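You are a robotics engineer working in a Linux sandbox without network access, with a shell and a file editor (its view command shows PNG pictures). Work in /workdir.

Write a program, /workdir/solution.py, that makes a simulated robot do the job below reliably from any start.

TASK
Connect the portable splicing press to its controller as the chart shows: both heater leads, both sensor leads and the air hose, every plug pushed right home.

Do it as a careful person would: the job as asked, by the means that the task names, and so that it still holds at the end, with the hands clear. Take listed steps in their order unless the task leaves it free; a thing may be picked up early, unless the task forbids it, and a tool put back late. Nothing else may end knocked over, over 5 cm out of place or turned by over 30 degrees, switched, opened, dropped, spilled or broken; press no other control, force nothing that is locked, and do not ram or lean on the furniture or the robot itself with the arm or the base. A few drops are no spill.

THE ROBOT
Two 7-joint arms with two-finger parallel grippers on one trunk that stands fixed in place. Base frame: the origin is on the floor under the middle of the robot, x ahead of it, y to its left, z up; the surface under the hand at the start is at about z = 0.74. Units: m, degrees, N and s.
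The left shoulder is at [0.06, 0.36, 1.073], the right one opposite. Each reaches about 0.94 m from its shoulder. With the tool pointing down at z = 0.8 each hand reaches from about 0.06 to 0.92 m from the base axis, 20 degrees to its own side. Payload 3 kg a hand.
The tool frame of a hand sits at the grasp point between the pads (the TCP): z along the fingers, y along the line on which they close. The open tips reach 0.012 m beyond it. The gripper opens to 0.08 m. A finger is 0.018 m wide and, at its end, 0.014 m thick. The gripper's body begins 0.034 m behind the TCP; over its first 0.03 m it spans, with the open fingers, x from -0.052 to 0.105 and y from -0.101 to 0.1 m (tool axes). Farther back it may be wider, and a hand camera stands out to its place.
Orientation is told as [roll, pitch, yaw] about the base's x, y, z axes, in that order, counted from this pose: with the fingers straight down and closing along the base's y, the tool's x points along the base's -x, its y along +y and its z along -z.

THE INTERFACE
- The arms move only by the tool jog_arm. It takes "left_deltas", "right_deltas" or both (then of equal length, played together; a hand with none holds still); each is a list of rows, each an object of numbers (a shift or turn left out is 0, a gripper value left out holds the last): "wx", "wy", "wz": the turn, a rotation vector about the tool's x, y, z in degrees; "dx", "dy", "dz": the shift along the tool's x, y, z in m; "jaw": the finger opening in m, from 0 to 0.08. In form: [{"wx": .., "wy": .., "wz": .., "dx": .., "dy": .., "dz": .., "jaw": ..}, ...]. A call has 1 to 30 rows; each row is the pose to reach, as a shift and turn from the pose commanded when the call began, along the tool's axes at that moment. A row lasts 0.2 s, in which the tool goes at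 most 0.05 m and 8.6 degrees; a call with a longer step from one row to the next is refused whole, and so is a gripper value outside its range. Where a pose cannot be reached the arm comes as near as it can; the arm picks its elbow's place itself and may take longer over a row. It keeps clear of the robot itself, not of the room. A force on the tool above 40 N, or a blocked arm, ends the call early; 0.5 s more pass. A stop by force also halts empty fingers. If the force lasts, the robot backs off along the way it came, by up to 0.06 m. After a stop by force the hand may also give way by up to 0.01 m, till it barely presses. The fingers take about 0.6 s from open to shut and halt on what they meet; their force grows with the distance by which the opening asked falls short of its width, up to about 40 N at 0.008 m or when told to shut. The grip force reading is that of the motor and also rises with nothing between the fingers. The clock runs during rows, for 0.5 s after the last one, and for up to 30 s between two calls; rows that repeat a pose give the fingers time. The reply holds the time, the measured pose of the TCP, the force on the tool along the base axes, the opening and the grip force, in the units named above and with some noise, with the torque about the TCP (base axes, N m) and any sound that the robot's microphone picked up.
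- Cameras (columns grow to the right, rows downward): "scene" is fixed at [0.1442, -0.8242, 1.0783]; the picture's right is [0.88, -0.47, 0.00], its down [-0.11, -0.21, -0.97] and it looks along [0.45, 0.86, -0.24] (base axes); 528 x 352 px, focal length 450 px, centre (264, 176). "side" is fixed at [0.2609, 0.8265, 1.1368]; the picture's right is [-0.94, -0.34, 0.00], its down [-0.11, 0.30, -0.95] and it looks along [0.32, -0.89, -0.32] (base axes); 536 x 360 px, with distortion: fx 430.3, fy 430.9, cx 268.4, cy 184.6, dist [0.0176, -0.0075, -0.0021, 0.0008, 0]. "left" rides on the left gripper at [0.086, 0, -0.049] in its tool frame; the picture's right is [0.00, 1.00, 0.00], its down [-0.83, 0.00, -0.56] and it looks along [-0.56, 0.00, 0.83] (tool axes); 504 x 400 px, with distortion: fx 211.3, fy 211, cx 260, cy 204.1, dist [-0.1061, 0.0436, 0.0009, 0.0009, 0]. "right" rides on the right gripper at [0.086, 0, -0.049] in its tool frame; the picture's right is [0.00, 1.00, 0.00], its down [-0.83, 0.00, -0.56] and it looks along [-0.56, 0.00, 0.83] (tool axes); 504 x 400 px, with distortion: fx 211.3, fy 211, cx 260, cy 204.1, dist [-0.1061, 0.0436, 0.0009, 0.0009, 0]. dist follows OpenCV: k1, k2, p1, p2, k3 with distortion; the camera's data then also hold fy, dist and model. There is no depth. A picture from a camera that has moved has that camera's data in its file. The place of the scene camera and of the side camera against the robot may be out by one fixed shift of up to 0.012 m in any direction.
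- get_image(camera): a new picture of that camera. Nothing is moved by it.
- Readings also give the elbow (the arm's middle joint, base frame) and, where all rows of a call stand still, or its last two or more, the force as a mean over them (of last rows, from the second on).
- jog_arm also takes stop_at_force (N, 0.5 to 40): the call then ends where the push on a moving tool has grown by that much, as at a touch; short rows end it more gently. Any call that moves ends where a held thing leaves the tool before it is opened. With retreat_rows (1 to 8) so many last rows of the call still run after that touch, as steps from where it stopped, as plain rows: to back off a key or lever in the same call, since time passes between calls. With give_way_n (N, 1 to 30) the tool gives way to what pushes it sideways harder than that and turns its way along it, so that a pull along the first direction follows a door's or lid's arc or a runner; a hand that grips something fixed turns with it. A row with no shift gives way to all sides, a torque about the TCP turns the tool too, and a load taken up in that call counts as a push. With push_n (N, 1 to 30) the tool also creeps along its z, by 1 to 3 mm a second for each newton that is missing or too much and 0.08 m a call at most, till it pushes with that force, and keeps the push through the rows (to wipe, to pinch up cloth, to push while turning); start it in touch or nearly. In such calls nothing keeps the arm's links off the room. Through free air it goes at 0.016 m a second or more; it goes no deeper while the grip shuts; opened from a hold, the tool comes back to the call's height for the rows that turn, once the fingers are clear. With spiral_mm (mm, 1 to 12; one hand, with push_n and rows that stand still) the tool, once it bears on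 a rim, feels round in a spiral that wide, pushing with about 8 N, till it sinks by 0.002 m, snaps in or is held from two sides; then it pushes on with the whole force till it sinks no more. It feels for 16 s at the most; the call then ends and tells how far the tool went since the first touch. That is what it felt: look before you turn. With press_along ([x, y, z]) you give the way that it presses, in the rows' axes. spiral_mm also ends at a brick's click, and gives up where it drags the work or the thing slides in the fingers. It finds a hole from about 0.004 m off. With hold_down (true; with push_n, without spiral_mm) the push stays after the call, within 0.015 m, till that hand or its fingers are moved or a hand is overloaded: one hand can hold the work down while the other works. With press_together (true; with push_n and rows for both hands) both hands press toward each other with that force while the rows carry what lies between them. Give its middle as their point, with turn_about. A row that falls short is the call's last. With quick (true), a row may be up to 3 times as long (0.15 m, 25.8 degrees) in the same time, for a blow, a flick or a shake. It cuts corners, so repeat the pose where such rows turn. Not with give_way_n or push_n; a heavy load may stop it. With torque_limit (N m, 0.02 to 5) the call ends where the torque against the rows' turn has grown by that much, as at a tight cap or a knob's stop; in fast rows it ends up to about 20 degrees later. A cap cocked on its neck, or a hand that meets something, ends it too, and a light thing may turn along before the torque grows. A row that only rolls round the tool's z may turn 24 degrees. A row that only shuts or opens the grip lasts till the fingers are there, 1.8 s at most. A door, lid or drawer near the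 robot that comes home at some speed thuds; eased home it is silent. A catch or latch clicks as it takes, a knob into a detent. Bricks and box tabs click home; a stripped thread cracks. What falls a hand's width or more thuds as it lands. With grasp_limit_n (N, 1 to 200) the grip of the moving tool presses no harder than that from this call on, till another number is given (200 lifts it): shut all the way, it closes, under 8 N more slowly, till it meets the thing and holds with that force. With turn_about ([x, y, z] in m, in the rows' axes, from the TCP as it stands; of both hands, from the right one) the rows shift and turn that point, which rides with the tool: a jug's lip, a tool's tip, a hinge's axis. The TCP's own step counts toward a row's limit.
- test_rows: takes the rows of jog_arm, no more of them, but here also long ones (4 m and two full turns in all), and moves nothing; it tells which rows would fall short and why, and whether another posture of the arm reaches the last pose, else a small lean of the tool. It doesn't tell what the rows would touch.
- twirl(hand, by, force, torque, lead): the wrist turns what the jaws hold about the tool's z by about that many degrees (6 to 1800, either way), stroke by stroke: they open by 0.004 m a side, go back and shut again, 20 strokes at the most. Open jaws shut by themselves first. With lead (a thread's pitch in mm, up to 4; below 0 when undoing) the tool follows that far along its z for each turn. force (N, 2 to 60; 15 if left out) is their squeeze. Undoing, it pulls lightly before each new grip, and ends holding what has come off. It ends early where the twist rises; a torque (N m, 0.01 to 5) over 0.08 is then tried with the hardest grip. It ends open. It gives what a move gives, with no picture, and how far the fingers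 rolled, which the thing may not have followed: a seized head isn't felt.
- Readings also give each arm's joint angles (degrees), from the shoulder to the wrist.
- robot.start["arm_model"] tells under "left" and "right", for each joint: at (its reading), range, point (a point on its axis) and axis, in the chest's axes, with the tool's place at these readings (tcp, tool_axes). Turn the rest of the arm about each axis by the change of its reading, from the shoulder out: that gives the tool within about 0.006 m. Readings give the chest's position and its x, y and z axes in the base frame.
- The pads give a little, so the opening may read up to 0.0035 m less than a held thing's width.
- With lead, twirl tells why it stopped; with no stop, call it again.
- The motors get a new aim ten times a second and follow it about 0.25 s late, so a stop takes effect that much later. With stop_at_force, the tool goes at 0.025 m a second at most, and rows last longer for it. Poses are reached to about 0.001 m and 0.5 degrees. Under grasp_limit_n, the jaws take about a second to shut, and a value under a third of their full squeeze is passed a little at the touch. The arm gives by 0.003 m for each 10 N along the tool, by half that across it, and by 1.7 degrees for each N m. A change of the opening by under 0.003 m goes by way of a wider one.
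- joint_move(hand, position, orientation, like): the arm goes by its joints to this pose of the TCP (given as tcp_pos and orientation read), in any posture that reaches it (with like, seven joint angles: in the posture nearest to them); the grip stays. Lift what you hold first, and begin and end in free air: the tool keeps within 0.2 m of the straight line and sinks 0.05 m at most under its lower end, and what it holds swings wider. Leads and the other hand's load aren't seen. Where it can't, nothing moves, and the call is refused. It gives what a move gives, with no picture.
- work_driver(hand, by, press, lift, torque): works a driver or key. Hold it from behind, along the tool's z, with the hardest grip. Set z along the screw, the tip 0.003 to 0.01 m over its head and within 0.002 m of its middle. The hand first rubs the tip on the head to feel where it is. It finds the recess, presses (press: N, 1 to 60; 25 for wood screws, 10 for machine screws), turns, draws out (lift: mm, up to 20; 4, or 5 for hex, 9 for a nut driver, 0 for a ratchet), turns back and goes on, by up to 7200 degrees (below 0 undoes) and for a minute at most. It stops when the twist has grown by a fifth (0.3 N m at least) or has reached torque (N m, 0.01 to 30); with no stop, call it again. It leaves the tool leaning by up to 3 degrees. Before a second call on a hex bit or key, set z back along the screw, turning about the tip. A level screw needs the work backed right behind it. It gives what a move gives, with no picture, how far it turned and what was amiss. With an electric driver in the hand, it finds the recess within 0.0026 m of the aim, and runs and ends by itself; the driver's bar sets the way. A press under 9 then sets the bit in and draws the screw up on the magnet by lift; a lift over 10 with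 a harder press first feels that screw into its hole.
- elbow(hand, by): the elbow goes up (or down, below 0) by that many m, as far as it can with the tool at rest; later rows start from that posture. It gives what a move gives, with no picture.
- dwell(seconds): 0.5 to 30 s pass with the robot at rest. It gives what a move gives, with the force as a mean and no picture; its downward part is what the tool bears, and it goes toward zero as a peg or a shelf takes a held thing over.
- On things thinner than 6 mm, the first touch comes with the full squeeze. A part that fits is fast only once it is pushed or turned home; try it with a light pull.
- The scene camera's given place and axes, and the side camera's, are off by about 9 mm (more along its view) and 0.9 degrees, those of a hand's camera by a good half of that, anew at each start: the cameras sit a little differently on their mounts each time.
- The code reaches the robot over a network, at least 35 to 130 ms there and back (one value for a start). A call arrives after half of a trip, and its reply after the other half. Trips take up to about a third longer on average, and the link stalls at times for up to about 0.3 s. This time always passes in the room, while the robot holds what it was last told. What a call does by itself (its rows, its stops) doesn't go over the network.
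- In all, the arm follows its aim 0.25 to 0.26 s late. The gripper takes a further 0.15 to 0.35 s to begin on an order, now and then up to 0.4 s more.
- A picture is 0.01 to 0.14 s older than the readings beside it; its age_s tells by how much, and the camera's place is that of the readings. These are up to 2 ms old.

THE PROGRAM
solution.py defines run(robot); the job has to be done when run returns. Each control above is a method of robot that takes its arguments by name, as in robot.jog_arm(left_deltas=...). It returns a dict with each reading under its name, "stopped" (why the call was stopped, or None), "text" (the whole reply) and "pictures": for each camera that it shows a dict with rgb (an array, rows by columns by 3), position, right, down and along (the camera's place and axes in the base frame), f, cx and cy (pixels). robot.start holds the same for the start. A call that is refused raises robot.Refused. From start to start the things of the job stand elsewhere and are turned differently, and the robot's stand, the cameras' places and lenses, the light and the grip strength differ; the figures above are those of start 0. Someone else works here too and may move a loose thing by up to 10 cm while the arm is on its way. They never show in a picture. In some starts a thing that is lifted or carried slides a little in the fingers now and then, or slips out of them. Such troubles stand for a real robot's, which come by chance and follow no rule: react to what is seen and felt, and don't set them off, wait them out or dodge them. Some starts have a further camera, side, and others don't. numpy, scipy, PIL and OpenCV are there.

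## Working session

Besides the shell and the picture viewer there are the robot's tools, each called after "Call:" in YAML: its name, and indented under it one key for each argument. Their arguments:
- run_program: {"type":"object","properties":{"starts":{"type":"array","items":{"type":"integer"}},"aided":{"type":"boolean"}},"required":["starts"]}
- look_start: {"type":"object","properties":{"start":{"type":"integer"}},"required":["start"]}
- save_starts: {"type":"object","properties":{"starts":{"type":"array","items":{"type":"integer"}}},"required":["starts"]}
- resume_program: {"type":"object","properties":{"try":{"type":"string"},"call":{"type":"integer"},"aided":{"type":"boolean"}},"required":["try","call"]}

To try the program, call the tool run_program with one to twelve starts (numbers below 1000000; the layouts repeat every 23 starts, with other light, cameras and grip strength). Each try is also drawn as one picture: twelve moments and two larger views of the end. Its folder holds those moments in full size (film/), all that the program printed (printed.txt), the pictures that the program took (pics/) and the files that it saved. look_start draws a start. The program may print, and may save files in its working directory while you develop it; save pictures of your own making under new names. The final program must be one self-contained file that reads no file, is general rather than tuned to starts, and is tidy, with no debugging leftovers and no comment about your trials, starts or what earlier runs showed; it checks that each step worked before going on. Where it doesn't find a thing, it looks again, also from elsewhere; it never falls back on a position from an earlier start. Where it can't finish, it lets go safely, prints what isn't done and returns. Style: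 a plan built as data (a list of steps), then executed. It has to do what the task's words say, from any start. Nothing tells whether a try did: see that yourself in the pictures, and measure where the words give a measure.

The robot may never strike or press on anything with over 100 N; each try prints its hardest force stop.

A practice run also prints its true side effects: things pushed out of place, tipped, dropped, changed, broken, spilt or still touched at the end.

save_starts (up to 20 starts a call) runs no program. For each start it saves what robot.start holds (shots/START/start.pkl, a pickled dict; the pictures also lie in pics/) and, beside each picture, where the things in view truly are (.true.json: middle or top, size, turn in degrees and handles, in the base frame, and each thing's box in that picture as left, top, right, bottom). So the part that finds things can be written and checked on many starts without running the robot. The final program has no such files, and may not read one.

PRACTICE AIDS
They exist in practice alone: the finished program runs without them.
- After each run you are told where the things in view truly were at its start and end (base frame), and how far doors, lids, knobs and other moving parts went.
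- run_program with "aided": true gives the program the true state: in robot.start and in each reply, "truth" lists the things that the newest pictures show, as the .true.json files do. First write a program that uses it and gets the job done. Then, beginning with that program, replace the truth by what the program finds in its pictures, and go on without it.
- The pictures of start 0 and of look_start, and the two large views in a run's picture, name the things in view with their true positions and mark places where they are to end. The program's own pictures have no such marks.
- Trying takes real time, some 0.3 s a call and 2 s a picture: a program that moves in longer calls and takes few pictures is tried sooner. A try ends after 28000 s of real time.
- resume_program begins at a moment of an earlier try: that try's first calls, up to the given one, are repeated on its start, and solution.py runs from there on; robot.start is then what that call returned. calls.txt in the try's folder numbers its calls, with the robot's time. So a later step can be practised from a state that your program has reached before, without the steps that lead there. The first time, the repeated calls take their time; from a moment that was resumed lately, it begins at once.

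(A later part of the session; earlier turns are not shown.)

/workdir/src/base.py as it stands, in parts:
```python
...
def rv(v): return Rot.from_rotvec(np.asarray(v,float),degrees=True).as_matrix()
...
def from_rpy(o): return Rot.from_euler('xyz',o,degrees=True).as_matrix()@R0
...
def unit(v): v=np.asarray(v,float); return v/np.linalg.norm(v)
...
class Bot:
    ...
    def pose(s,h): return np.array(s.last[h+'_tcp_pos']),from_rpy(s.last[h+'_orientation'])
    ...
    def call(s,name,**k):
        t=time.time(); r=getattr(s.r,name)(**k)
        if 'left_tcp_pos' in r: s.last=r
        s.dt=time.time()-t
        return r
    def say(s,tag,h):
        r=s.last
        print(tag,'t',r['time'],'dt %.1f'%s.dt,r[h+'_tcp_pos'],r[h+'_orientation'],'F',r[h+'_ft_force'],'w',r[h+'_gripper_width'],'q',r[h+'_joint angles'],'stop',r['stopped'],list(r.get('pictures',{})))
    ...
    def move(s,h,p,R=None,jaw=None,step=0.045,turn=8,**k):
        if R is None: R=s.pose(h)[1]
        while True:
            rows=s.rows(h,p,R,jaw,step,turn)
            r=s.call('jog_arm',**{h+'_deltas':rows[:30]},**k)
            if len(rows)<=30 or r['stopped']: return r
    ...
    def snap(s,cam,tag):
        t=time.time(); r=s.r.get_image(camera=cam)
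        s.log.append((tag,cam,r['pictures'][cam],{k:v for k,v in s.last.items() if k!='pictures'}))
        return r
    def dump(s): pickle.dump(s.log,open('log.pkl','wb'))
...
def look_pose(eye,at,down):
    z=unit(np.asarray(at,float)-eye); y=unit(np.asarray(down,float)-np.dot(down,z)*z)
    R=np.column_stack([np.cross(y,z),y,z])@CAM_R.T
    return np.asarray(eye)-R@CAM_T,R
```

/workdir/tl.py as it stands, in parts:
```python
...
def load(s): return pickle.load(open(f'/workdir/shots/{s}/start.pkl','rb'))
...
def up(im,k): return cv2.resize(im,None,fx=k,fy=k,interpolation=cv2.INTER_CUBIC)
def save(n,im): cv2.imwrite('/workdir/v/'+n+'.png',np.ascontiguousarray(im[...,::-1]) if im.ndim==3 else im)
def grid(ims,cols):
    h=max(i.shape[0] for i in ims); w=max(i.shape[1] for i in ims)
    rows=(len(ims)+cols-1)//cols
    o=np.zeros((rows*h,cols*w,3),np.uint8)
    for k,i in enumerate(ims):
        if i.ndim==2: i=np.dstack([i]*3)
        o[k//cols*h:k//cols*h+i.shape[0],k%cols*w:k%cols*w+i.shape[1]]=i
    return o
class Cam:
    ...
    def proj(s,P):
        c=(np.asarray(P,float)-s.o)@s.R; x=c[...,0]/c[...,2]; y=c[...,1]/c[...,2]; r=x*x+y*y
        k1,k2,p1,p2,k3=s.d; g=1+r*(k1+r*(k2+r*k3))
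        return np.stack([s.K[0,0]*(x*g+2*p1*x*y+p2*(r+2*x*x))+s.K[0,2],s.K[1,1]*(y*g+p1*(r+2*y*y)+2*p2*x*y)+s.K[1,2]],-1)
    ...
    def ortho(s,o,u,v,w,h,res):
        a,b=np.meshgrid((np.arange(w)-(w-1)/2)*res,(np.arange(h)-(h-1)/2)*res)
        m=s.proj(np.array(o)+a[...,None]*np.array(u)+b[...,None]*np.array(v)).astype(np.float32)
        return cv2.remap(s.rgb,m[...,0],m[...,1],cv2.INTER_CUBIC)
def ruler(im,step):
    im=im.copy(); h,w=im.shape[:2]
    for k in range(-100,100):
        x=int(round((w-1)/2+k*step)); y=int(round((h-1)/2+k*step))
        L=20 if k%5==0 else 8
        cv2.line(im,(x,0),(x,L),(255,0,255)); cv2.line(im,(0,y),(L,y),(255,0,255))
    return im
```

Call:
run_program:
  starts: [10]
  aided: true

```text
start 10: the program ran to its end; ended at 101 s after 66 calls; force stops 0; side effects: none; picture: runs/004_start10/film.png
truly, at the start (base frame, m): red heater lead middle [0.639, 0.081, 0.744]; red heater plug middle [0.642, 0.378, 0.75], turned -1.0 degrees; red heater plug middle [0.636, -0.215, 0.75], turned 179.0 degrees; black heater lead middle [0.557, 0.077, 0.744]; black heater plug middle [0.557, 0.373, 0.75], turned 0.0 degrees; black heater plug middle [0.556, -0.22, 0.75], turned 180.0 degrees; blue air hose middle [0.696, 0.072, 0.744]; blue air plug middle [0.712, 0.365, 0.748], turned 177.0 degrees; blue air plug middle [0.68, -0.221, 0.748], turned 177.0 degrees; green sensor lead middle [0.501, 0.073, 0.743]; green sensor plug middle [0.514, 0.366, 0.747], turned -2.0 degrees; green sensor plug middle [0.488, -0.22, 0.747], turned 177.0 degrees; yellow sensor lead middle [0.595, 0.088, 0.743]; yellow sensor plug middle [0.601, 0.381, 0.747], turned -1.0 degrees; yellow sensor plug middle [0.59, -0.206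, 0.747], turned 179.0 degrees; portable splicing press middle [0.841, 0.256, 0.824], turned -86.0 degrees
truly, at the end (base frame, m): red heater lead middle [0.639, 0.081, 0.744]; red heater plug middle [0.642, 0.378, 0.75], turned -1.0 degrees; red heater plug middle [0.636, -0.215, 0.75], turned 179.0 degrees; black heater lead middle [0.557, 0.077, 0.744]; black heater plug middle [0.557, 0.373, 0.75], turned 0.0 degrees; black heater plug middle [0.556, -0.22, 0.75], turned 180.0 degrees; blue air hose middle [0.696, 0.072, 0.744]; blue air plug middle [0.712, 0.365, 0.748], turned 177.0 degrees; blue air plug middle [0.68, -0.221, 0.748], turned 177.0 degrees; green sensor lead middle [0.501, 0.073, 0.743]; green sensor plug middle [0.514, 0.366, 0.747], turned -2.0 degrees; green sensor plug middle [0.488, -0.22, 0.747], turned 177.0 degrees; yellow sensor lead middle [0.595, 0.088, 0.743]; yellow sensor plug middle [0.601, 0.381, 0.747], turned -1.0 degrees; yellow sensor plug middle [0.59, -0.206, 0.747], turned 179.0 degrees; portable splicing press middle [0.841, 0.256, 0.824], turned -86.0 degrees
A0 [0.6189, -0.416, 0.7524] [-0.1, 0.2, 0.1] [0.5, -0.6, -0.3] [-0.01, -0.04, 0.01] [1.3, 35.7, -6.1, 121.8, 9.0, 23.1, -12.1]
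A10 [0.6209, -0.4218, 0.7537] [0.1, -10.2, -0.2] [-0.3, -0.1, 0.3] [0.02, 0.01, -0.03] [-3.3, 35.1, -1.4, 127.5, 12.9, 7.5, -16.8]
A20 [0.6213, -0.4206, 0.7547] [-0.3, -19.9, -0.1] [-0.2, 0.4, 0.5] [-0.03, -0.01, -0.03] [-10.4, 36.4, 6.3, 131.7, 14.6, -8.0, -20.7]
A25 [0.6216, -0.4184, 0.7551] [0.2, -25.1, -0.2] [0.4, 1.0, 0.4] [-0.02, -0.01, -0.01] [-16.1, 38.3, 11.8, 133.3, 13.1, -16.4, -21.6]
A30 [0.6204, -0.4209, 0.7552] [0.1, -29.9, 0.1] [-0.5, 0.0, 0.8] [-0.02, 0.01, 0.01] [-20.6, 40.4, 15.1, 134.6, 9.7, -23.9, -21.5]
A35 [0.6194, -0.4198, 0.7553] [-0.3, -35.1, 0.4] [-0.2, -1.0, 0.8] [-0.02, 0.0, 0.02] [-22.6, 43.1, 16.5, 135.6, 6.3, -32.1, -20.5]
A45 [0.6201, -0.4207, 0.8093] [0.0, -39.1, 0.0] [-0.3, 0.8, 0.0] [0.02, 0.01, 0.02] [-24.9, 35.5, 18.2, 140.3, 3.5, -32.8, -17.2]
B30 [0.6198, -0.4196, 0.755] [0.0, 30.1, 0.1] [-0.3, -0.3, -0.2] [0.01, -0.01, 0.02] [-3.8, 46.9, -1.6, 94.8, -1.6, 68.2, -4.3]
B40 [0.62, -0.4204, 0.7551] [0.0, 39.9, -0.3] [0.1, -0.7, 0.4] [-0.02, 0.01, -0.01] [-3.6, 53.9, -1.8, 82.7, -1.8, 83.2, -4.1]
B45 [0.6213, -0.42, 0.755] [0.1, 45.1, 0.3] [-0.5, -0.5, 0.0] [-0.01, 0.0, 0.01] [-3.4, 58.6, -1.9, 74.9, -2.1, 91.5, -4.5]
B50 [0.6176, -0.4221, 0.755] [-0.1, 49.7, 0.2] [0.0, -0.5, 0.0] [-0.03, 0.01, 0.01] [-3.4, 62.3, -2.1, 69.0, -2.4, 98.2, -4.7]
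B55 [0.619, -0.4215, 0.7569] [-0.5, 55.1, -0.6] [0.2, 0.9, 0.7] [0.01, -0.01, 0.01] [-3.4, 68.6, -2.2, 58.3, -2.4, 108.0, -4.5]
B60 [0.6198, -0.4198, 0.7626] [0.0, 60.0, 0.3] [0.3, -0.2, 2.0] [0.0, -0.13, -0.03] [-3.2, 75.5, -2.3, 46.1, -2.7, 118.3, -5.2]
B65 [0.6185, -0.4184, 0.7945] [-0.5, 64.7, -0.6] [-0.1, -0.8, 0.0] [0.01, -0.02, 0.01] [-3.1, 81.9, -3.0, 31.1, -2.5, 131.6, -5.6]
B70 [0.6168, -0.4193, 0.8138] [0.4, 66.3, 0.7] [-1.1, 0.8, 0.2] [0.01, -0.01, 0.02] [-2.9, 83.8, -3.9, 25.4, -2.5, 136.9, -7.0]
m t 101.3 dt 1.7 [0.5506, -0.0302, 1.1327] [-0.1, -55.5, 90.2] F [0.2, -0.2, 0.8] w 0.0305 q [32.3, -2.6, -9.0, 122.9, 66.4, 55.3, -105.7] stop None []
```

```bash
cd /workdir; python3 -c "
from tl import *
L=pickle.load(open('runs/004_start10/log.pkl','rb'))
c=Cam(L[0][2]); p=np.array(L[0][3]['left_tcp_pos'])
ims=[up(c.rgb[::-1,::-1],2),ruler(c.ortho(p+[0,-0.09,0.05],[1,0,0],[0,0,-1],800,800,4e-4),25)]
save('a',grid(ims,2))
"
```

```text
(no output)
```

View /workdir/v/a.png

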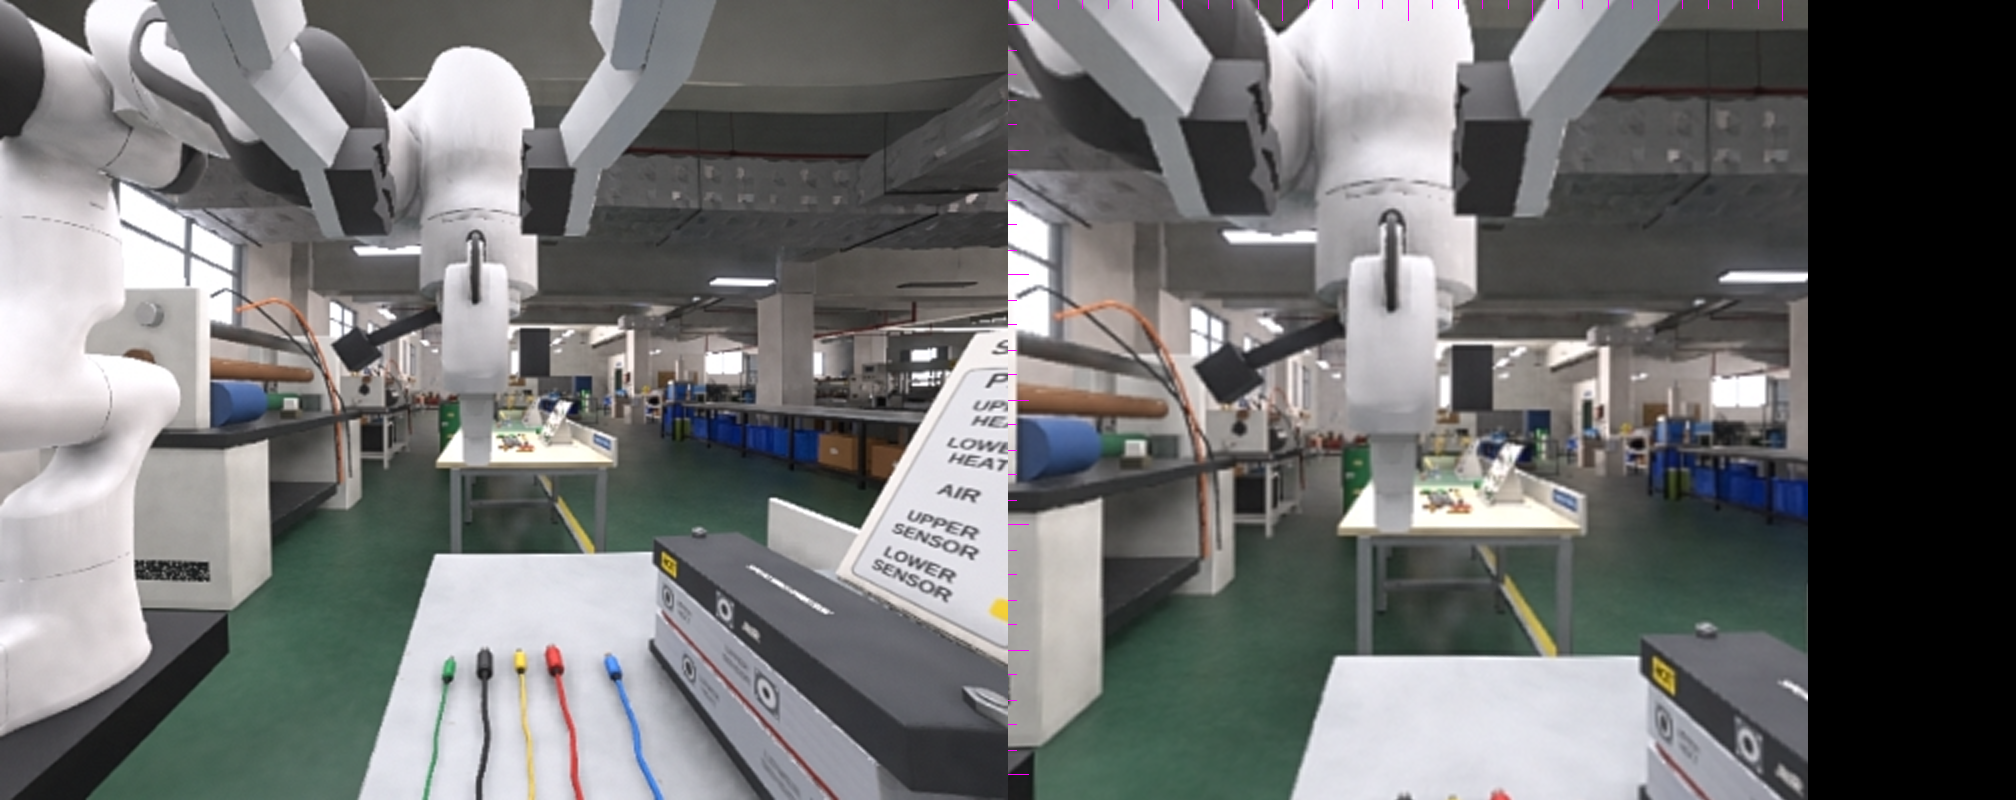

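```bash
cd /workdir; cat > src/e3.py <<'E'
def run(robot):
    b=Bot(robot)
    try:
        P=np.array([0.685,0.157,0.835]); C=np.array([0.72,-0.19,0.80])
        b.move('right',[0.45,-0.4,1.1])
        def view(h,at,az,el,dist,roll,tag):
            a,e=np.radians([az,el]); v=np.array([np.cos(a)*np.cos(e),np.sin(a)*np.cos(e),-np.sin(e)])
            eye=at-v*dist
            p,R=look_pose(eye,at+[0,0,0.04],rv(v*roll)@np.array([0.3,0,1.]))
            b.move(h,p,R); b.say(tag,h); p0=b.pose(h)[0]
            b.call('dwell',seconds=0.5); p1=b.pose(h)[0]
            b.call('dwell',seconds=0.5); p2=b.pose(h)[0]
            print('  err',((p0-p)*1e3).round(1),((p1-p)*1e3).round(1),((p2-p)*1e3).round(1))
            b.snap(h,tag)
        for i,v in enumerate([(0,50,.3,0),(-10,40,.22,0),(-45,45,.25,0),(25,45,.25,0),(-10,55,.25,35),(-10,55,.25,-35)]):
            view('left',P,*v,'P%d'%i)
        b.move('left',[0.55,0.0,1.05],from_rpy([0,0,0]))
        for i,v in enumerate([(-30,70,.28,0),(-60,60,.25,0)]):
            view('left',C,*v,'C%d'%i)
        b.move('left',[0.5,0.4,1.1],from_rpy([0,0,0]))
        for i,v in enumerate([(0,70,.25,0),(0,80,.17,0),(-45,60,.22,0),(45,60,.22,0),(0,70,.22,60),(0,70,.22,-60),(0,45,.2,0)]):
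            view('right',C,*v,'C%d'%i)
        b.move('right',[0.5,-0.1,1.05],from_rpy([0,0,0]))
        for i,v in enumerate([(10,45,.27,0),(35,40,.25,0)]):
            view('right',P,*v,'P%d'%i)
        h='right'; b.move(h,[0.52,-0.2,0.9],from_rpy([0,0,0]))
        for d in (0.0003,0.0003,0.0003,-0.0005,-0.0005,0.001,0.001,-0.002,0.004):
            p0=b.pose(h)[0]; b.call('jog_arm',right_deltas=[{'dy':d},{'dy':d}]); print(d,((b.pose(h)[0]-p0)*1e3).round(1))
        p,R=look_pose(np.array([0.5,-0.19,0.775]),[0.7,-0.19,0.775],[0,0,1])
        b.move(h,p,R); b.say('low',h); b.snap(h,'low')
    finally:
        b.dump()
E
cat src/base.py src/e3.py > solution.py
```

```text
(no output)
```

Call:
run_program:
  starts: [0]
  aided: true

```text
start 0: the program ran to its end; ended at 97 s after 84 calls; force stops 0; side effects: none; picture: runs/005_start0/film.png
truly, at the start (base frame, m): red heater lead middle [0.647, 0.095, 0.749]; red heater plug middle [0.655, 0.388, 0.75], turned 7.0 degrees; red heater plug middle [0.579, -0.192, 0.75], turned 163.0 degrees; black heater lead middle [0.499, 0.056, 0.745]; black heater plug middle [0.488, 0.353, 0.75], turned 2.0 degrees; black heater plug middle [0.508, -0.24, 0.75], turned -173.0 degrees; blue air hose middle [0.618, -0.013, 0.744]; blue air plug middle [0.602, 0.276, 0.748], turned -8.0 degrees; blue air plug middle [0.633, -0.302, 0.748], turned -6.0 degrees; green sensor lead middle [0.501, -0.137, 0.743]; green sensor plug middle [0.445, 0.151, 0.747], turned 11.0 degrees; green sensor plug middle [0.557, -0.425, 0.747], turned -169.0 degrees; yellow sensor lead middle [0.588, -0.138, 0.743]; yellow sensor plug middle [0.536, 0.151, 0.747], turned 10.0 degrees; yellow sensor plug middle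 [0.638, -0.426, 0.747], turned -170.0 degrees; portable splicing press middle [0.74, 0.147, 0.824], turned -100.0 degrees
truly, at the end (base frame, m): red heater lead middle [0.647, 0.095, 0.749]; red heater plug middle [0.655, 0.388, 0.75], turned 7.0 degrees; red heater plug middle [0.579, -0.192, 0.75], turned 163.0 degrees; black heater lead middle [0.499, 0.056, 0.745]; black heater plug middle [0.488, 0.353, 0.75], turned 2.0 degrees; black heater plug middle [0.508, -0.24, 0.75], turned -173.0 degrees; blue air hose middle [0.618, -0.013, 0.744]; blue air plug middle [0.602, 0.276, 0.748], turned -8.0 degrees; blue air plug middle [0.633, -0.302, 0.748], turned -6.0 degrees; green sensor lead middle [0.501, -0.137, 0.743]; green sensor plug middle [0.445, 0.151, 0.747], turned 11.0 degrees; green sensor plug middle [0.557, -0.425, 0.747], turned -169.0 degrees; yellow sensor lead middle [0.588, -0.138, 0.743]; yellow sensor plug middle [0.536, 0.151, 0.747], turned 10.0 degrees; yellow sensor plug middle [0.638, -0.426, 0.747], turned -170.0 degrees; press controller middle [0.739, -0.195, 0.806], turned -89.0 degrees
5, 27.0, -6.7, 96.4, 26.9] stop None []
  err [-46.7  50.2  14.6] [-46.7  50.3  14.8] [-46.7  50.2  14.8]
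C1 t 32.7 dt 0.6 [0.6614, -0.1203, 1.0106] [-3.8, 8.0, -14.5] F [0.8, 0.5, -1.4] w 0.0799 q [32.4, 63.4, 15.5, 27.4, -7.0, 95.7, 25.5] stop None []
  err [-51.6  27.2  43. ] [-51.7  27.1  42.9] [-51.7  27.1  42.9]
C0 t 41.4 dt 1.8 [0.711, -0.19, 0.9717] [-0.1, 10.5, 0.1] F [-1.0, 0.8, 0.1] w 0.0801 q [11.0, 33.6, 3.8, 83.3, 0.4, 73.3, 14.2] stop None []
  err [0.9 0.  0.7] [ 0.4 -0.3 -0.7] [ 0.4 -0.4 -0.7]
C1 t 44.9 dt 0.8 [0.7531, -0.1911, 0.8915] [0.0, 21.2, 0.1] F [-0.6, -0.3, 0.1] w 0.0801 q [10.5, 59.3, 3.9, 49.9, 1.4, 91.5, 12.8] stop None []
  err [ 0.1 -1.1  0.8] [ 0.1 -1.2  0.3] [ 0.2 -1.2  0.3]
C2 t 48.6 dt 0.9 [0.7122, -0.1653, 0.9431] [-9.2, -0.9, -32.8] F [-0.5, -0.8, -0.1] w 0.0801 q [22.3, 34.3, -5.1, 87.2, -4.0, 65.1, 52.6] stop None []
  err [ 0.7 -0.3 -0.4] [ 1.   0.5 -0.2] [ 1.   0.5 -0.2]
C3 t 53.3 dt 1.3 [0.7101, -0.2148, 0.944] [9.1, -1.0, 32.5] F [-0.2, -0.7, 0.1] w 0.0801 q [1.8, 29.6, 10.3, 96.3, 4.4, 57.0, -24.2] stop None []
  err [-1.4  0.2  0.5] [-1.5  0.5  0.5] [-1.5  0.5  0.5]
C4 t 58.2 dt 1.7 [0.7047, -0.2261, 0.9354] [20.7, 18.7, -46.0] F [0.3, 0.1, 0.1] w 0.0801 q [1.3, 26.1, 6.0, 105.8, 34.1, 47.3, 32.7] stop None []
  err [ 0.8 -0.3 -0.5] [ 0.7 -0.3 -0.4] [ 0.7 -0.3 -0.4]
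C5 t 63.8 dt 1.8 [0.7041, -0.1542, 0.9365] [-20.9, 18.6, 45.9] F [-0.2, -1.1, -0.5] w 0.0801 q [21.8, 35.7, 3.0, 87.3, -30.1, 69.4, -11.1] stop None []
  err [ 0.2 -0.   0.6] [ 0.3 -0.   0.5] [ 0.3 -0.   0.6]
C6 t 68.1 dt 1.3 [0.6753, -0.1898, 0.9249] [0.1, -20.2, -0.1] F [-0.9, 0.5, 0.8] w 0.0801 q [15.3, 19.9, -0.1, 121.6, -15.3, 19.5, 28.7] stop None []
  err [-0.9  0.2 -0.1] [-0.4 -0.5 -0.2] [-0.4 -0.5 -0.2]
P0 t 73.8 dt 1.1 [0.5915, 0.1394, 1.0055] [2.5, -17.1, 7.4] F [0.6, 0.5, -0.2] w 0.0801 q [34.1, 28.5, 12.3, 93.4, -20.0, 44.9, 48.9] stop None []
  err [-1.1  1.1  0.6] [-1.   0.7  0.5] [-1.1  0.7  0.5]
P1 t 78.0 dt 1.1 [0.613, 0.0971, 0.984] [9.2, -22.7, 26.2] F [0.2, -0.5, -0.1] w 0.0801 q [18.3, 26.8, 22.4, 105.6, -11.1, 25.8, 17.4] stop None []
  err [ 0.2 -0.1 -0.6] [ 0.1 -0.  -0.4] [ 0.1 -0.  -0.4]
0.0003 [0.9 0.1 0.2]
0.0003 [0.4 1.3 0. ]
0.0003 [ 0.  -0.1  0.1]
-0.0005 [0. 0. 0.]
-0.0005 [0. 0. 0.]
0.001 [0. 0. 0.]
0.001 [-0.3  1.2 -0.1]
-0.002 [-0.2 -2.1  0. ]
0.004 [0.  3.7 0.2]
low t 96.6 dt 2.3 [0.5895, -0.1887, 0.8188] [0.7, -55.7, -0.8] F [-1.1, 0.6, 0.1] w 0.0801 q [100.5, 75.4, -64.3, 127.6, 163.6, 21.7, -82.5] stop None []
```

```bash
cd /workdir; python3 -c "
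from tl import *
L=pickle.load(open('runs/005_start0/log.pkl','rb'))
ims=[l[2]['rgb'][::-1,::-1].copy() for l in L]
for i,l in zip(ims,L): cv2.putText(i,l[1][0]+l[0],(5,390),0,0.7,(255,0,255),2)
save('a',grid([ims[i] for i in (0,1,2,3,4,6,8,9,10,12,14,17)],4))
"
```

```text
(no output)
```

View /workdir/v/a.png

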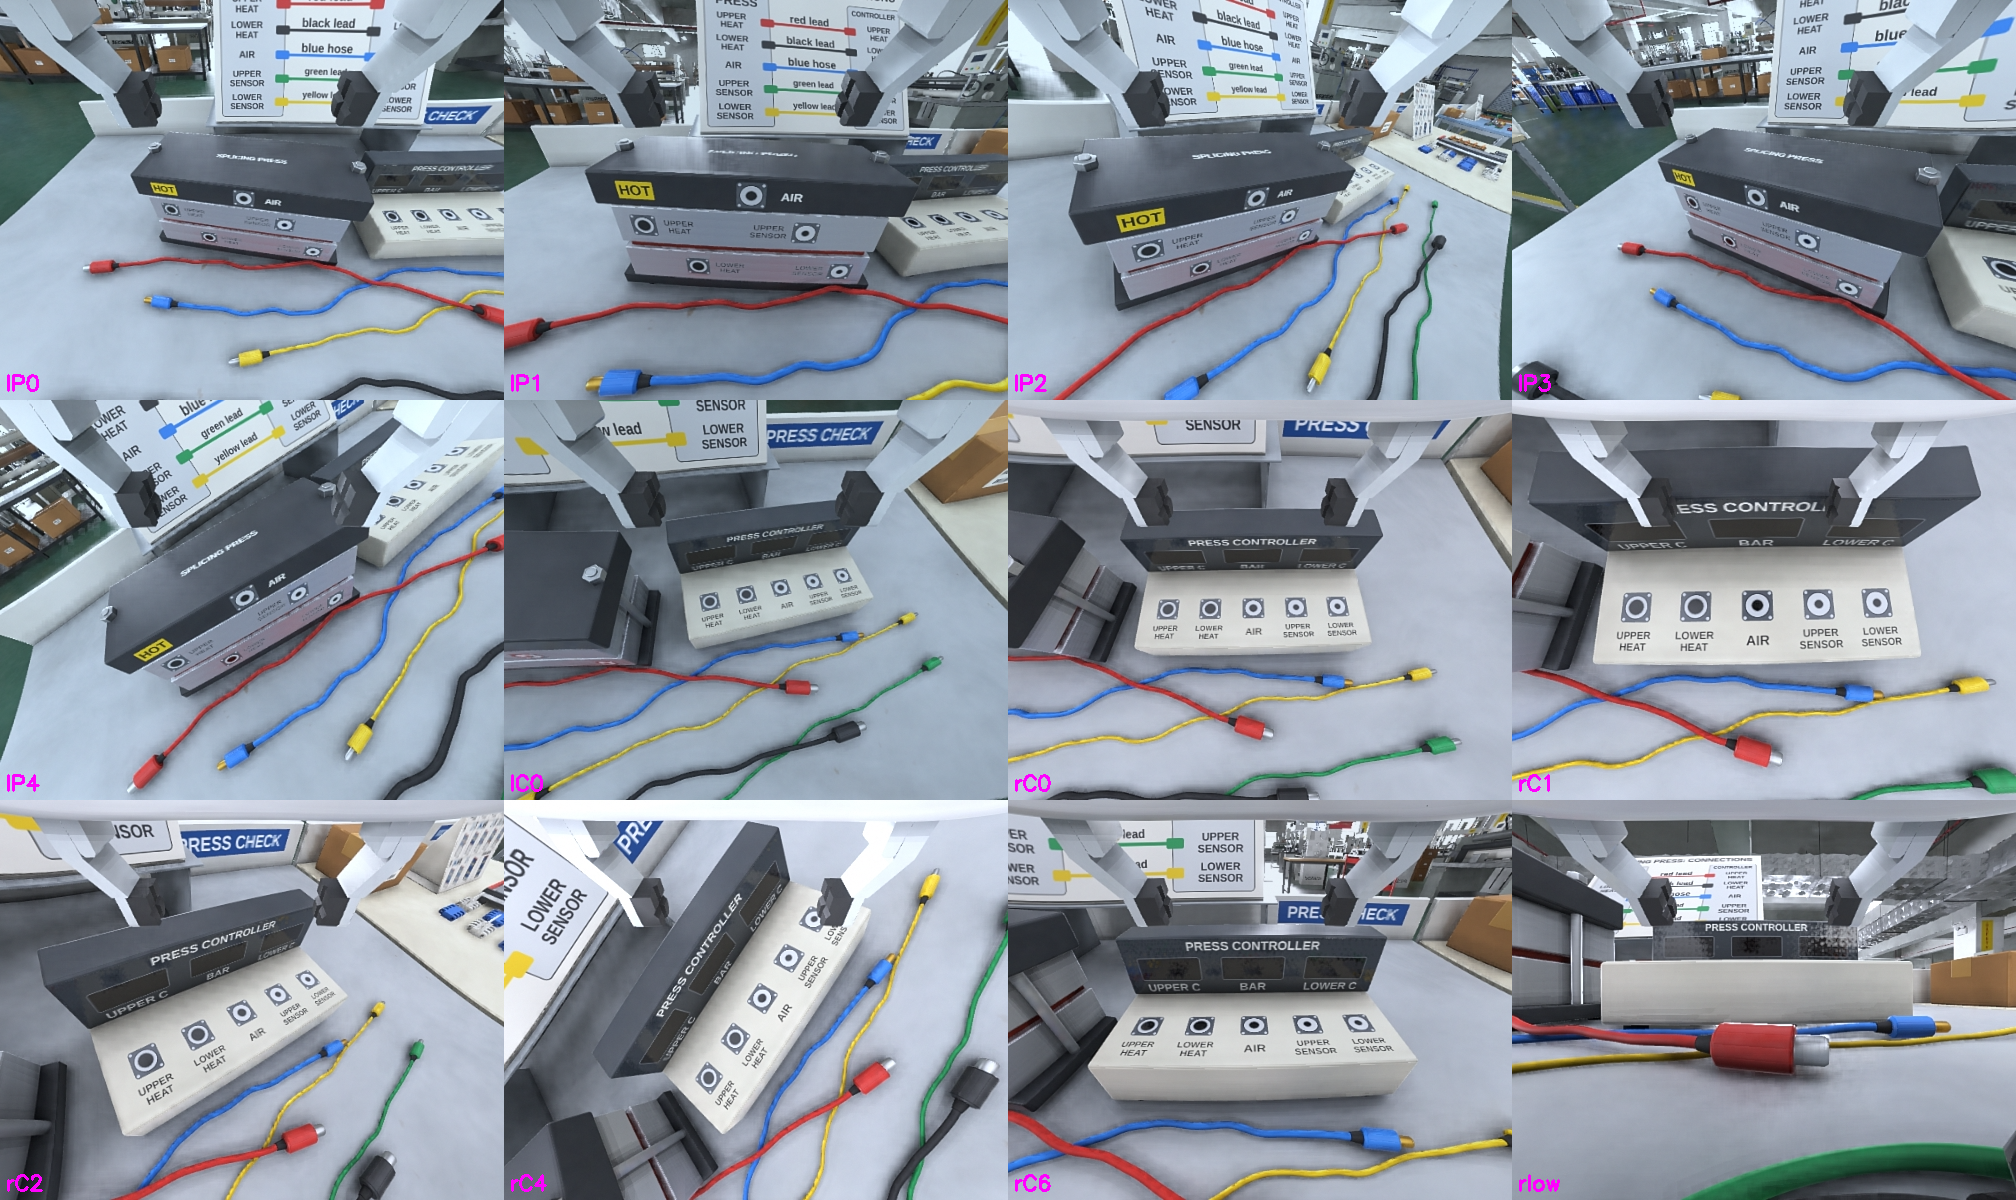

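```bash
cd /workdir; cat > ba0.py <<'E'
import sys; sys.path.insert(0,'src')
from base import *
from tl import *
from scipy.optimize import least_squares
L=pickle.load(open('runs/005_start0/log.pkl','rb'))[:-1]
def tmpl(hole,res,half=0.0125):
    n=int(half/res); k=4; g=(np.arange(-(n*k+k//2),n*k+k//2)+0.5)*res/k
    x,y=np.meshgrid(g,g); r=np.hypot(x,y)
    t=np.where(r<hole/2,0.15,np.where(r<0.0095,1,0.45)); t[np.hypot(abs(x)-.0103,abs(y)-.0103)<0.0012]=0.9
    return cv2.resize(t.astype(np.float32),(2*n+1,2*n+1),interpolation=cv2.INTER_AREA)
def find(c,p,u,v,hole,rng):
    res=0.0005; T=cv2.GaussianBlur(tmpl(hole,res),(0,0),1.2); n=T.shape[0]+2*int(rng/res)
    im=c.ortho(p,u,v,n,n,res); g=im.astype(np.float32).mean(2)
    m=cv2.matchTemplate(g,T,cv2.TM_CCOEFF_NORMED); j,i=np.unravel_index(m.argmax(),m.shape)
    if min(i,j)==0 or max(i,j)==m.shape[0]-1: return None,0,im
    f=lambda a,b,c:0.5*(a-c)/(a-2*b+c)
    x=i+f(*m[j,i-1:i+2])-(m.shape[0]-1)/2; y=j+f(*m[j-1:j+2,i])-(m.shape[0]-1)/2
    return c.proj(p+res*(x*u+y*v)),m.max(),im
H=[.014,.014,.010,.007,.007]
a=np.radians(-10); n=np.array([np.cos(a),np.sin(a),0]); l=np.array([-np.sin(a),np.cos(a),0]); Z=np.array([0,0,1.])
o=np.array([.74,.147,0])
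pts=[o-.055*n+l*y+Z*z for y,z in[(.11,.845),(.055,.785),(0,.889),(-.06,.845),(-.112,.785)]]+[np.array([.72,-.195+y,.8]) for y in(.1,.05,0,-.05,-.1)]
pts=np.array(pts); ax=[(l,Z)]*5+[(np.array([0,1.,0]),np.array([1.,0,0]))]*5
X={'left':np.zeros(6),'right':np.zeros(6)}
def cam(l_,x):
    c=Cam(l_[2]); c.o=c.o+c.R@x[:3]; c.R=c.R@rv(x[3:]); return c
for rng in(0.014,0.005,0.003):
    obs=[]; ims=[]
    for k,l_ in enumerate(L):
        c=cam(l_,X[l_[1]])
        for i in (range(5) if l_[0][0]=='P' else range(5,10)):
            uv,s,im=find(c,pts[i],*ax[i],H[i%5],rng); ims.append(im)
            if s>0.7: obs.append((k,i,uv,s))
    def f(x):
        C=[cam(l_,x[:6] if l_[1]=='left' else x[6:12]) for l_ in L]; P=x[12:].reshape(-1,3)
        return np.concatenate([C[k].proj(P[i])-uv for k,i,uv,s in obs])
    r=least_squares(f,np.r_[X['left'],X['right'],pts.ravel()],loss='soft_l1',f_scale=.3,x_scale='jac')
    X={'left':r.x[:6],'right':r.x[6:12]}; pts=r.x[12:].reshape(-1,3)
    print(len(obs),'rms',r.fun.std(),np.mean([o_[3] for o_ in obs]))
np.set_printoptions(precision=4,suppress=True)
print(X); print(pts)
sd=np.sqrt(np.diag(np.linalg.inv(r.jac.T@r.jac)))*r.fun.std(); print(sd[:15])
d=pts[1]-pts[4]; d[2]=0; l=unit(d); n=np.cross(l,Z); print(np.degrees(np.arctan2(n[1],n[0])))
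print(np.c_[(pts[:5]-o)@n,(pts[:5]-o)@l,pts[:5,2]])
for k in range(len(L)): 
    e=np.array([r.fun[2*j:2*j+2] for j,o_ in enumerate(obs) if o_[0]==k]); print(L[k][0],L[k][1],len(e),e.mean(0),e.std(0))
pickle.dump((X,pts),open('cal0.pkl','wb'))
c=cam(L[1],X['left']); c2=cam(L[9],X['right']); c3=cam(L[14],X['right'])
l2=unit(pts[5]-pts[9]); n2=np.cross(l2,Z)
save('a',grid([ruler(c.ortho(np.array([*((o+n*((pts[0]-o)@n))[:2]),.82]),-l,-Z,900,500,4e-4),25),ruler(c2.ortho(pts[7],-l2,-n2,900,500,4e-4),25),
  ruler(c2.ortho(pts[7]+.025*l2,-l2,-n2,900,500,1e-4),20), ruler(cam(pickle.load(open('runs/005_start0/log.pkl','rb'))[-1],X['right']).ortho(np.array([.669,-.195,.78]),-l2,-Z,900,500,4e-4),25)],2))
E
python3 ba0.py
```

```text
53 rms 0.07089770745750155 0.9054634
73 rms 0.09176273973103508 0.9259914
77 rms 0.09536667813677033 0.9343935
{'left': array([ 0.0013,  0.0003,  0.0051, -0.78  ,  0.0661,  0.3346]), 'right': array([-0.0035, -0.0035, -0.0102,  0.0465,  0.2287, -0.0211])}
[[    0.6987     0.2602     0.8394]
 [    0.6898     0.2107     0.7844]
 [    0.6802     0.1564     0.8795]
 [    0.6706     0.1021     0.8395]
 [12626.575  -1773.3201  9315.0663]
 [    0.7146    -0.092      0.8013]
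 [    0.7157    -0.1443     0.8013]
 [    0.7167    -0.1965     0.8013]
 [    0.7177    -0.2485     0.8015]
 [    0.7187    -0.3003     0.8017]]Traceback (most recent call last):
  File "/workdir/ba0.py", line 42, in <module>
    sd=np.sqrt(np.diag(np.linalg.inv(r.jac.T@r.jac)))*r.fun.std(); print(sd[:15])
                       ~~~~~~~~~~~~~^^^^^^^^^^^^^^^
    ainv = _umath_linalg.inv(a, signature=signature)
    raise LinAlgError("Singular matrix")
numpy.linalg.LinAlgError: Singular matrix
```

View /workdir/v/a.png

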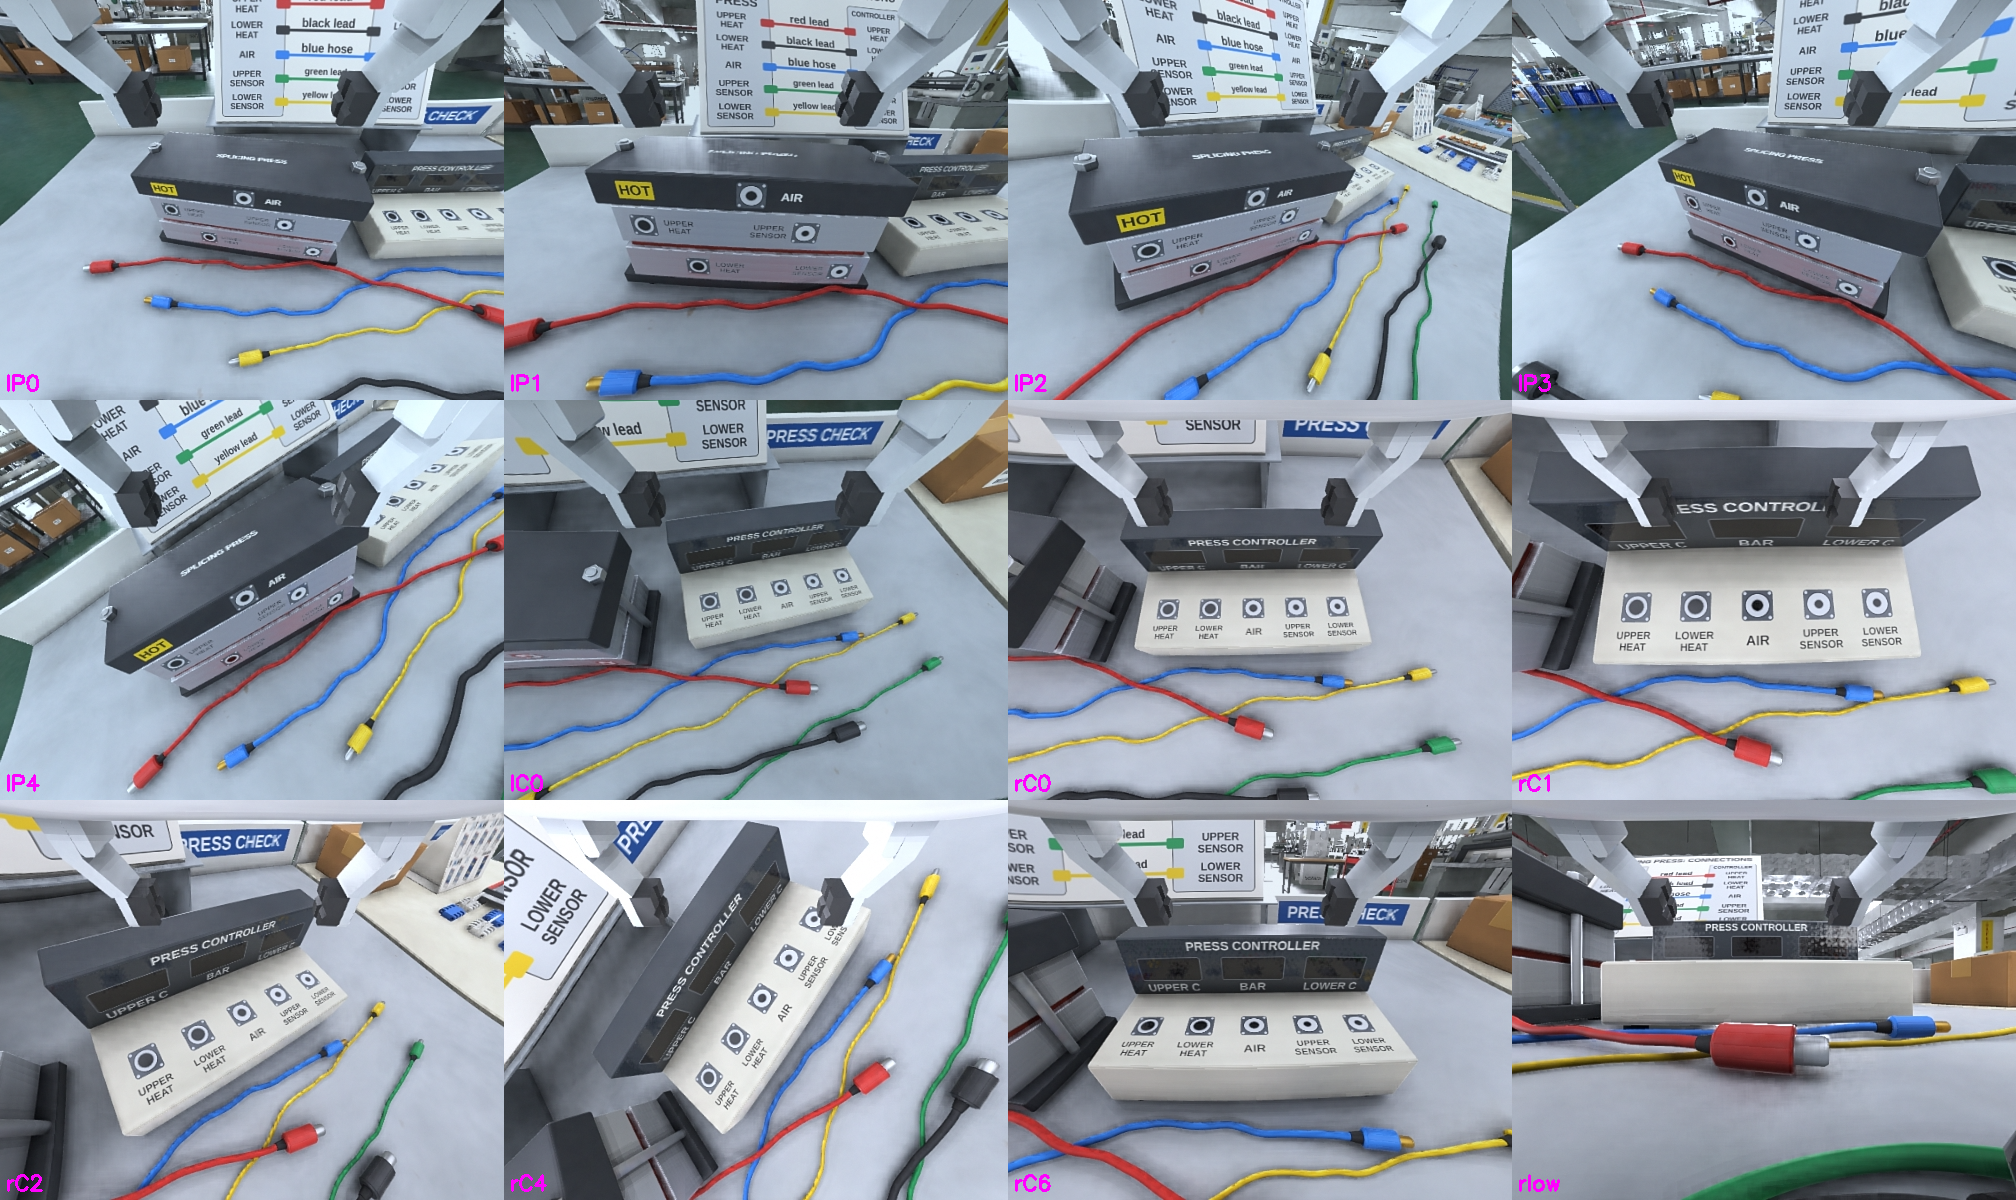

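```bash
cd /workdir; sed -i 's/o-.055\*n+l\*y+Z\*z for y,z in\[(.11,.845),(.055,.785),(0,.889),(-.06,.845),(-.112,.785)\]/o-.06*n+l*y+Z*z for y,z in[(.105,.84),(.055,.785),(0,.88),(-.055,.84),(-.105,.785)]/; s/\[.72,-.195+y,.8\]) for y in(.1,.05,0,-.05,-.1)/[.717,-.196+y,.801]) for y in(.104,.052,0,-.052,-.104)/' ba0.py; python3 ba0.py
```

```text
83 rms 0.09725853817224168 0.8985769
85 rms 0.09705060679368693 0.93655515
85 rms 0.09683106931109761 0.9364672
{'left': array([ 0.0013,  0.0004,  0.0051, -0.7741,  0.0711,  0.3442]), 'right': array([-0.0034, -0.0035, -0.0101,  0.0452,  0.22  , -0.0111])}
[[ 0.6987  0.2603  0.8394]
 [ 0.6898  0.2107  0.7843]
 [ 0.6802  0.1564  0.8796]
 [ 0.6706  0.1021  0.8395]
 [ 0.6617  0.053   0.7848]
 [ 0.7146 -0.092   0.8013]
 [ 0.7157 -0.1443  0.8013]
 [ 0.7167 -0.1965  0.8014]
 [ 0.7177 -0.2485  0.8015]
 [ 0.7187 -0.3003  0.8017]]
[0.0002 0.0002 0.0003 0.0345 0.0353 0.0472 0.0001 0.0001 0.0002 0.0314
 0.0347 0.0463 0.0001 0.0002 0.0001]
-10.11804648208258
[[-0.0606  0.1042  0.8394]
 [-0.0606  0.0539  0.7843]
 [-0.0605 -0.0012  0.8796]
 [-0.0605 -0.0564  0.8395]
 [-0.0606 -0.1063  0.7848]]
P0 left 5 [-0.01   -0.1061] [0.0481 0.0394]
P1 left 5 [ 0.0098 -0.0629] [0.0232 0.0437]
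P2 left 5 [0.0538 0.0782] [0.0333 0.0456]
P3 left 5 [-0.1531 -0.0347] [0.0607 0.0191]
P4 left 5 [-0.0117  0.1518] [0.0442 0.0427]
P5 left 5 [ 0.1195 -0.0392] [0.0363 0.0689]
C0 left 5 [0.0376 0.0547] [0.0417 0.0196]
C1 left 5 [-0.0527 -0.0295] [0.0534 0.0231]
C0 right 5 [ 0.0932 -0.0672] [0.0309 0.0306]
C1 right 5 [ 0.0685 -0.0834] [0.0755 0.0319]
C2 right 5 [ 0.0268 -0.0542] [0.0673 0.0119]
C3 right 5 [-0.1101 -0.1164] [0.019  0.0254]
C4 right 5 [-0.0609  0.0142] [0.0597 0.0525]
C5 right 5 [-0.1455  0.0928] [0.0052 0.0115]
C6 right 5 [-0.0177  0.1196] [0.0148 0.0354]
P0 right 5 [-0.0031 -0.0162] [0.1303 0.0706]
P1 right 5 [0.1454 0.1226] [0.0904 0.0499]
```

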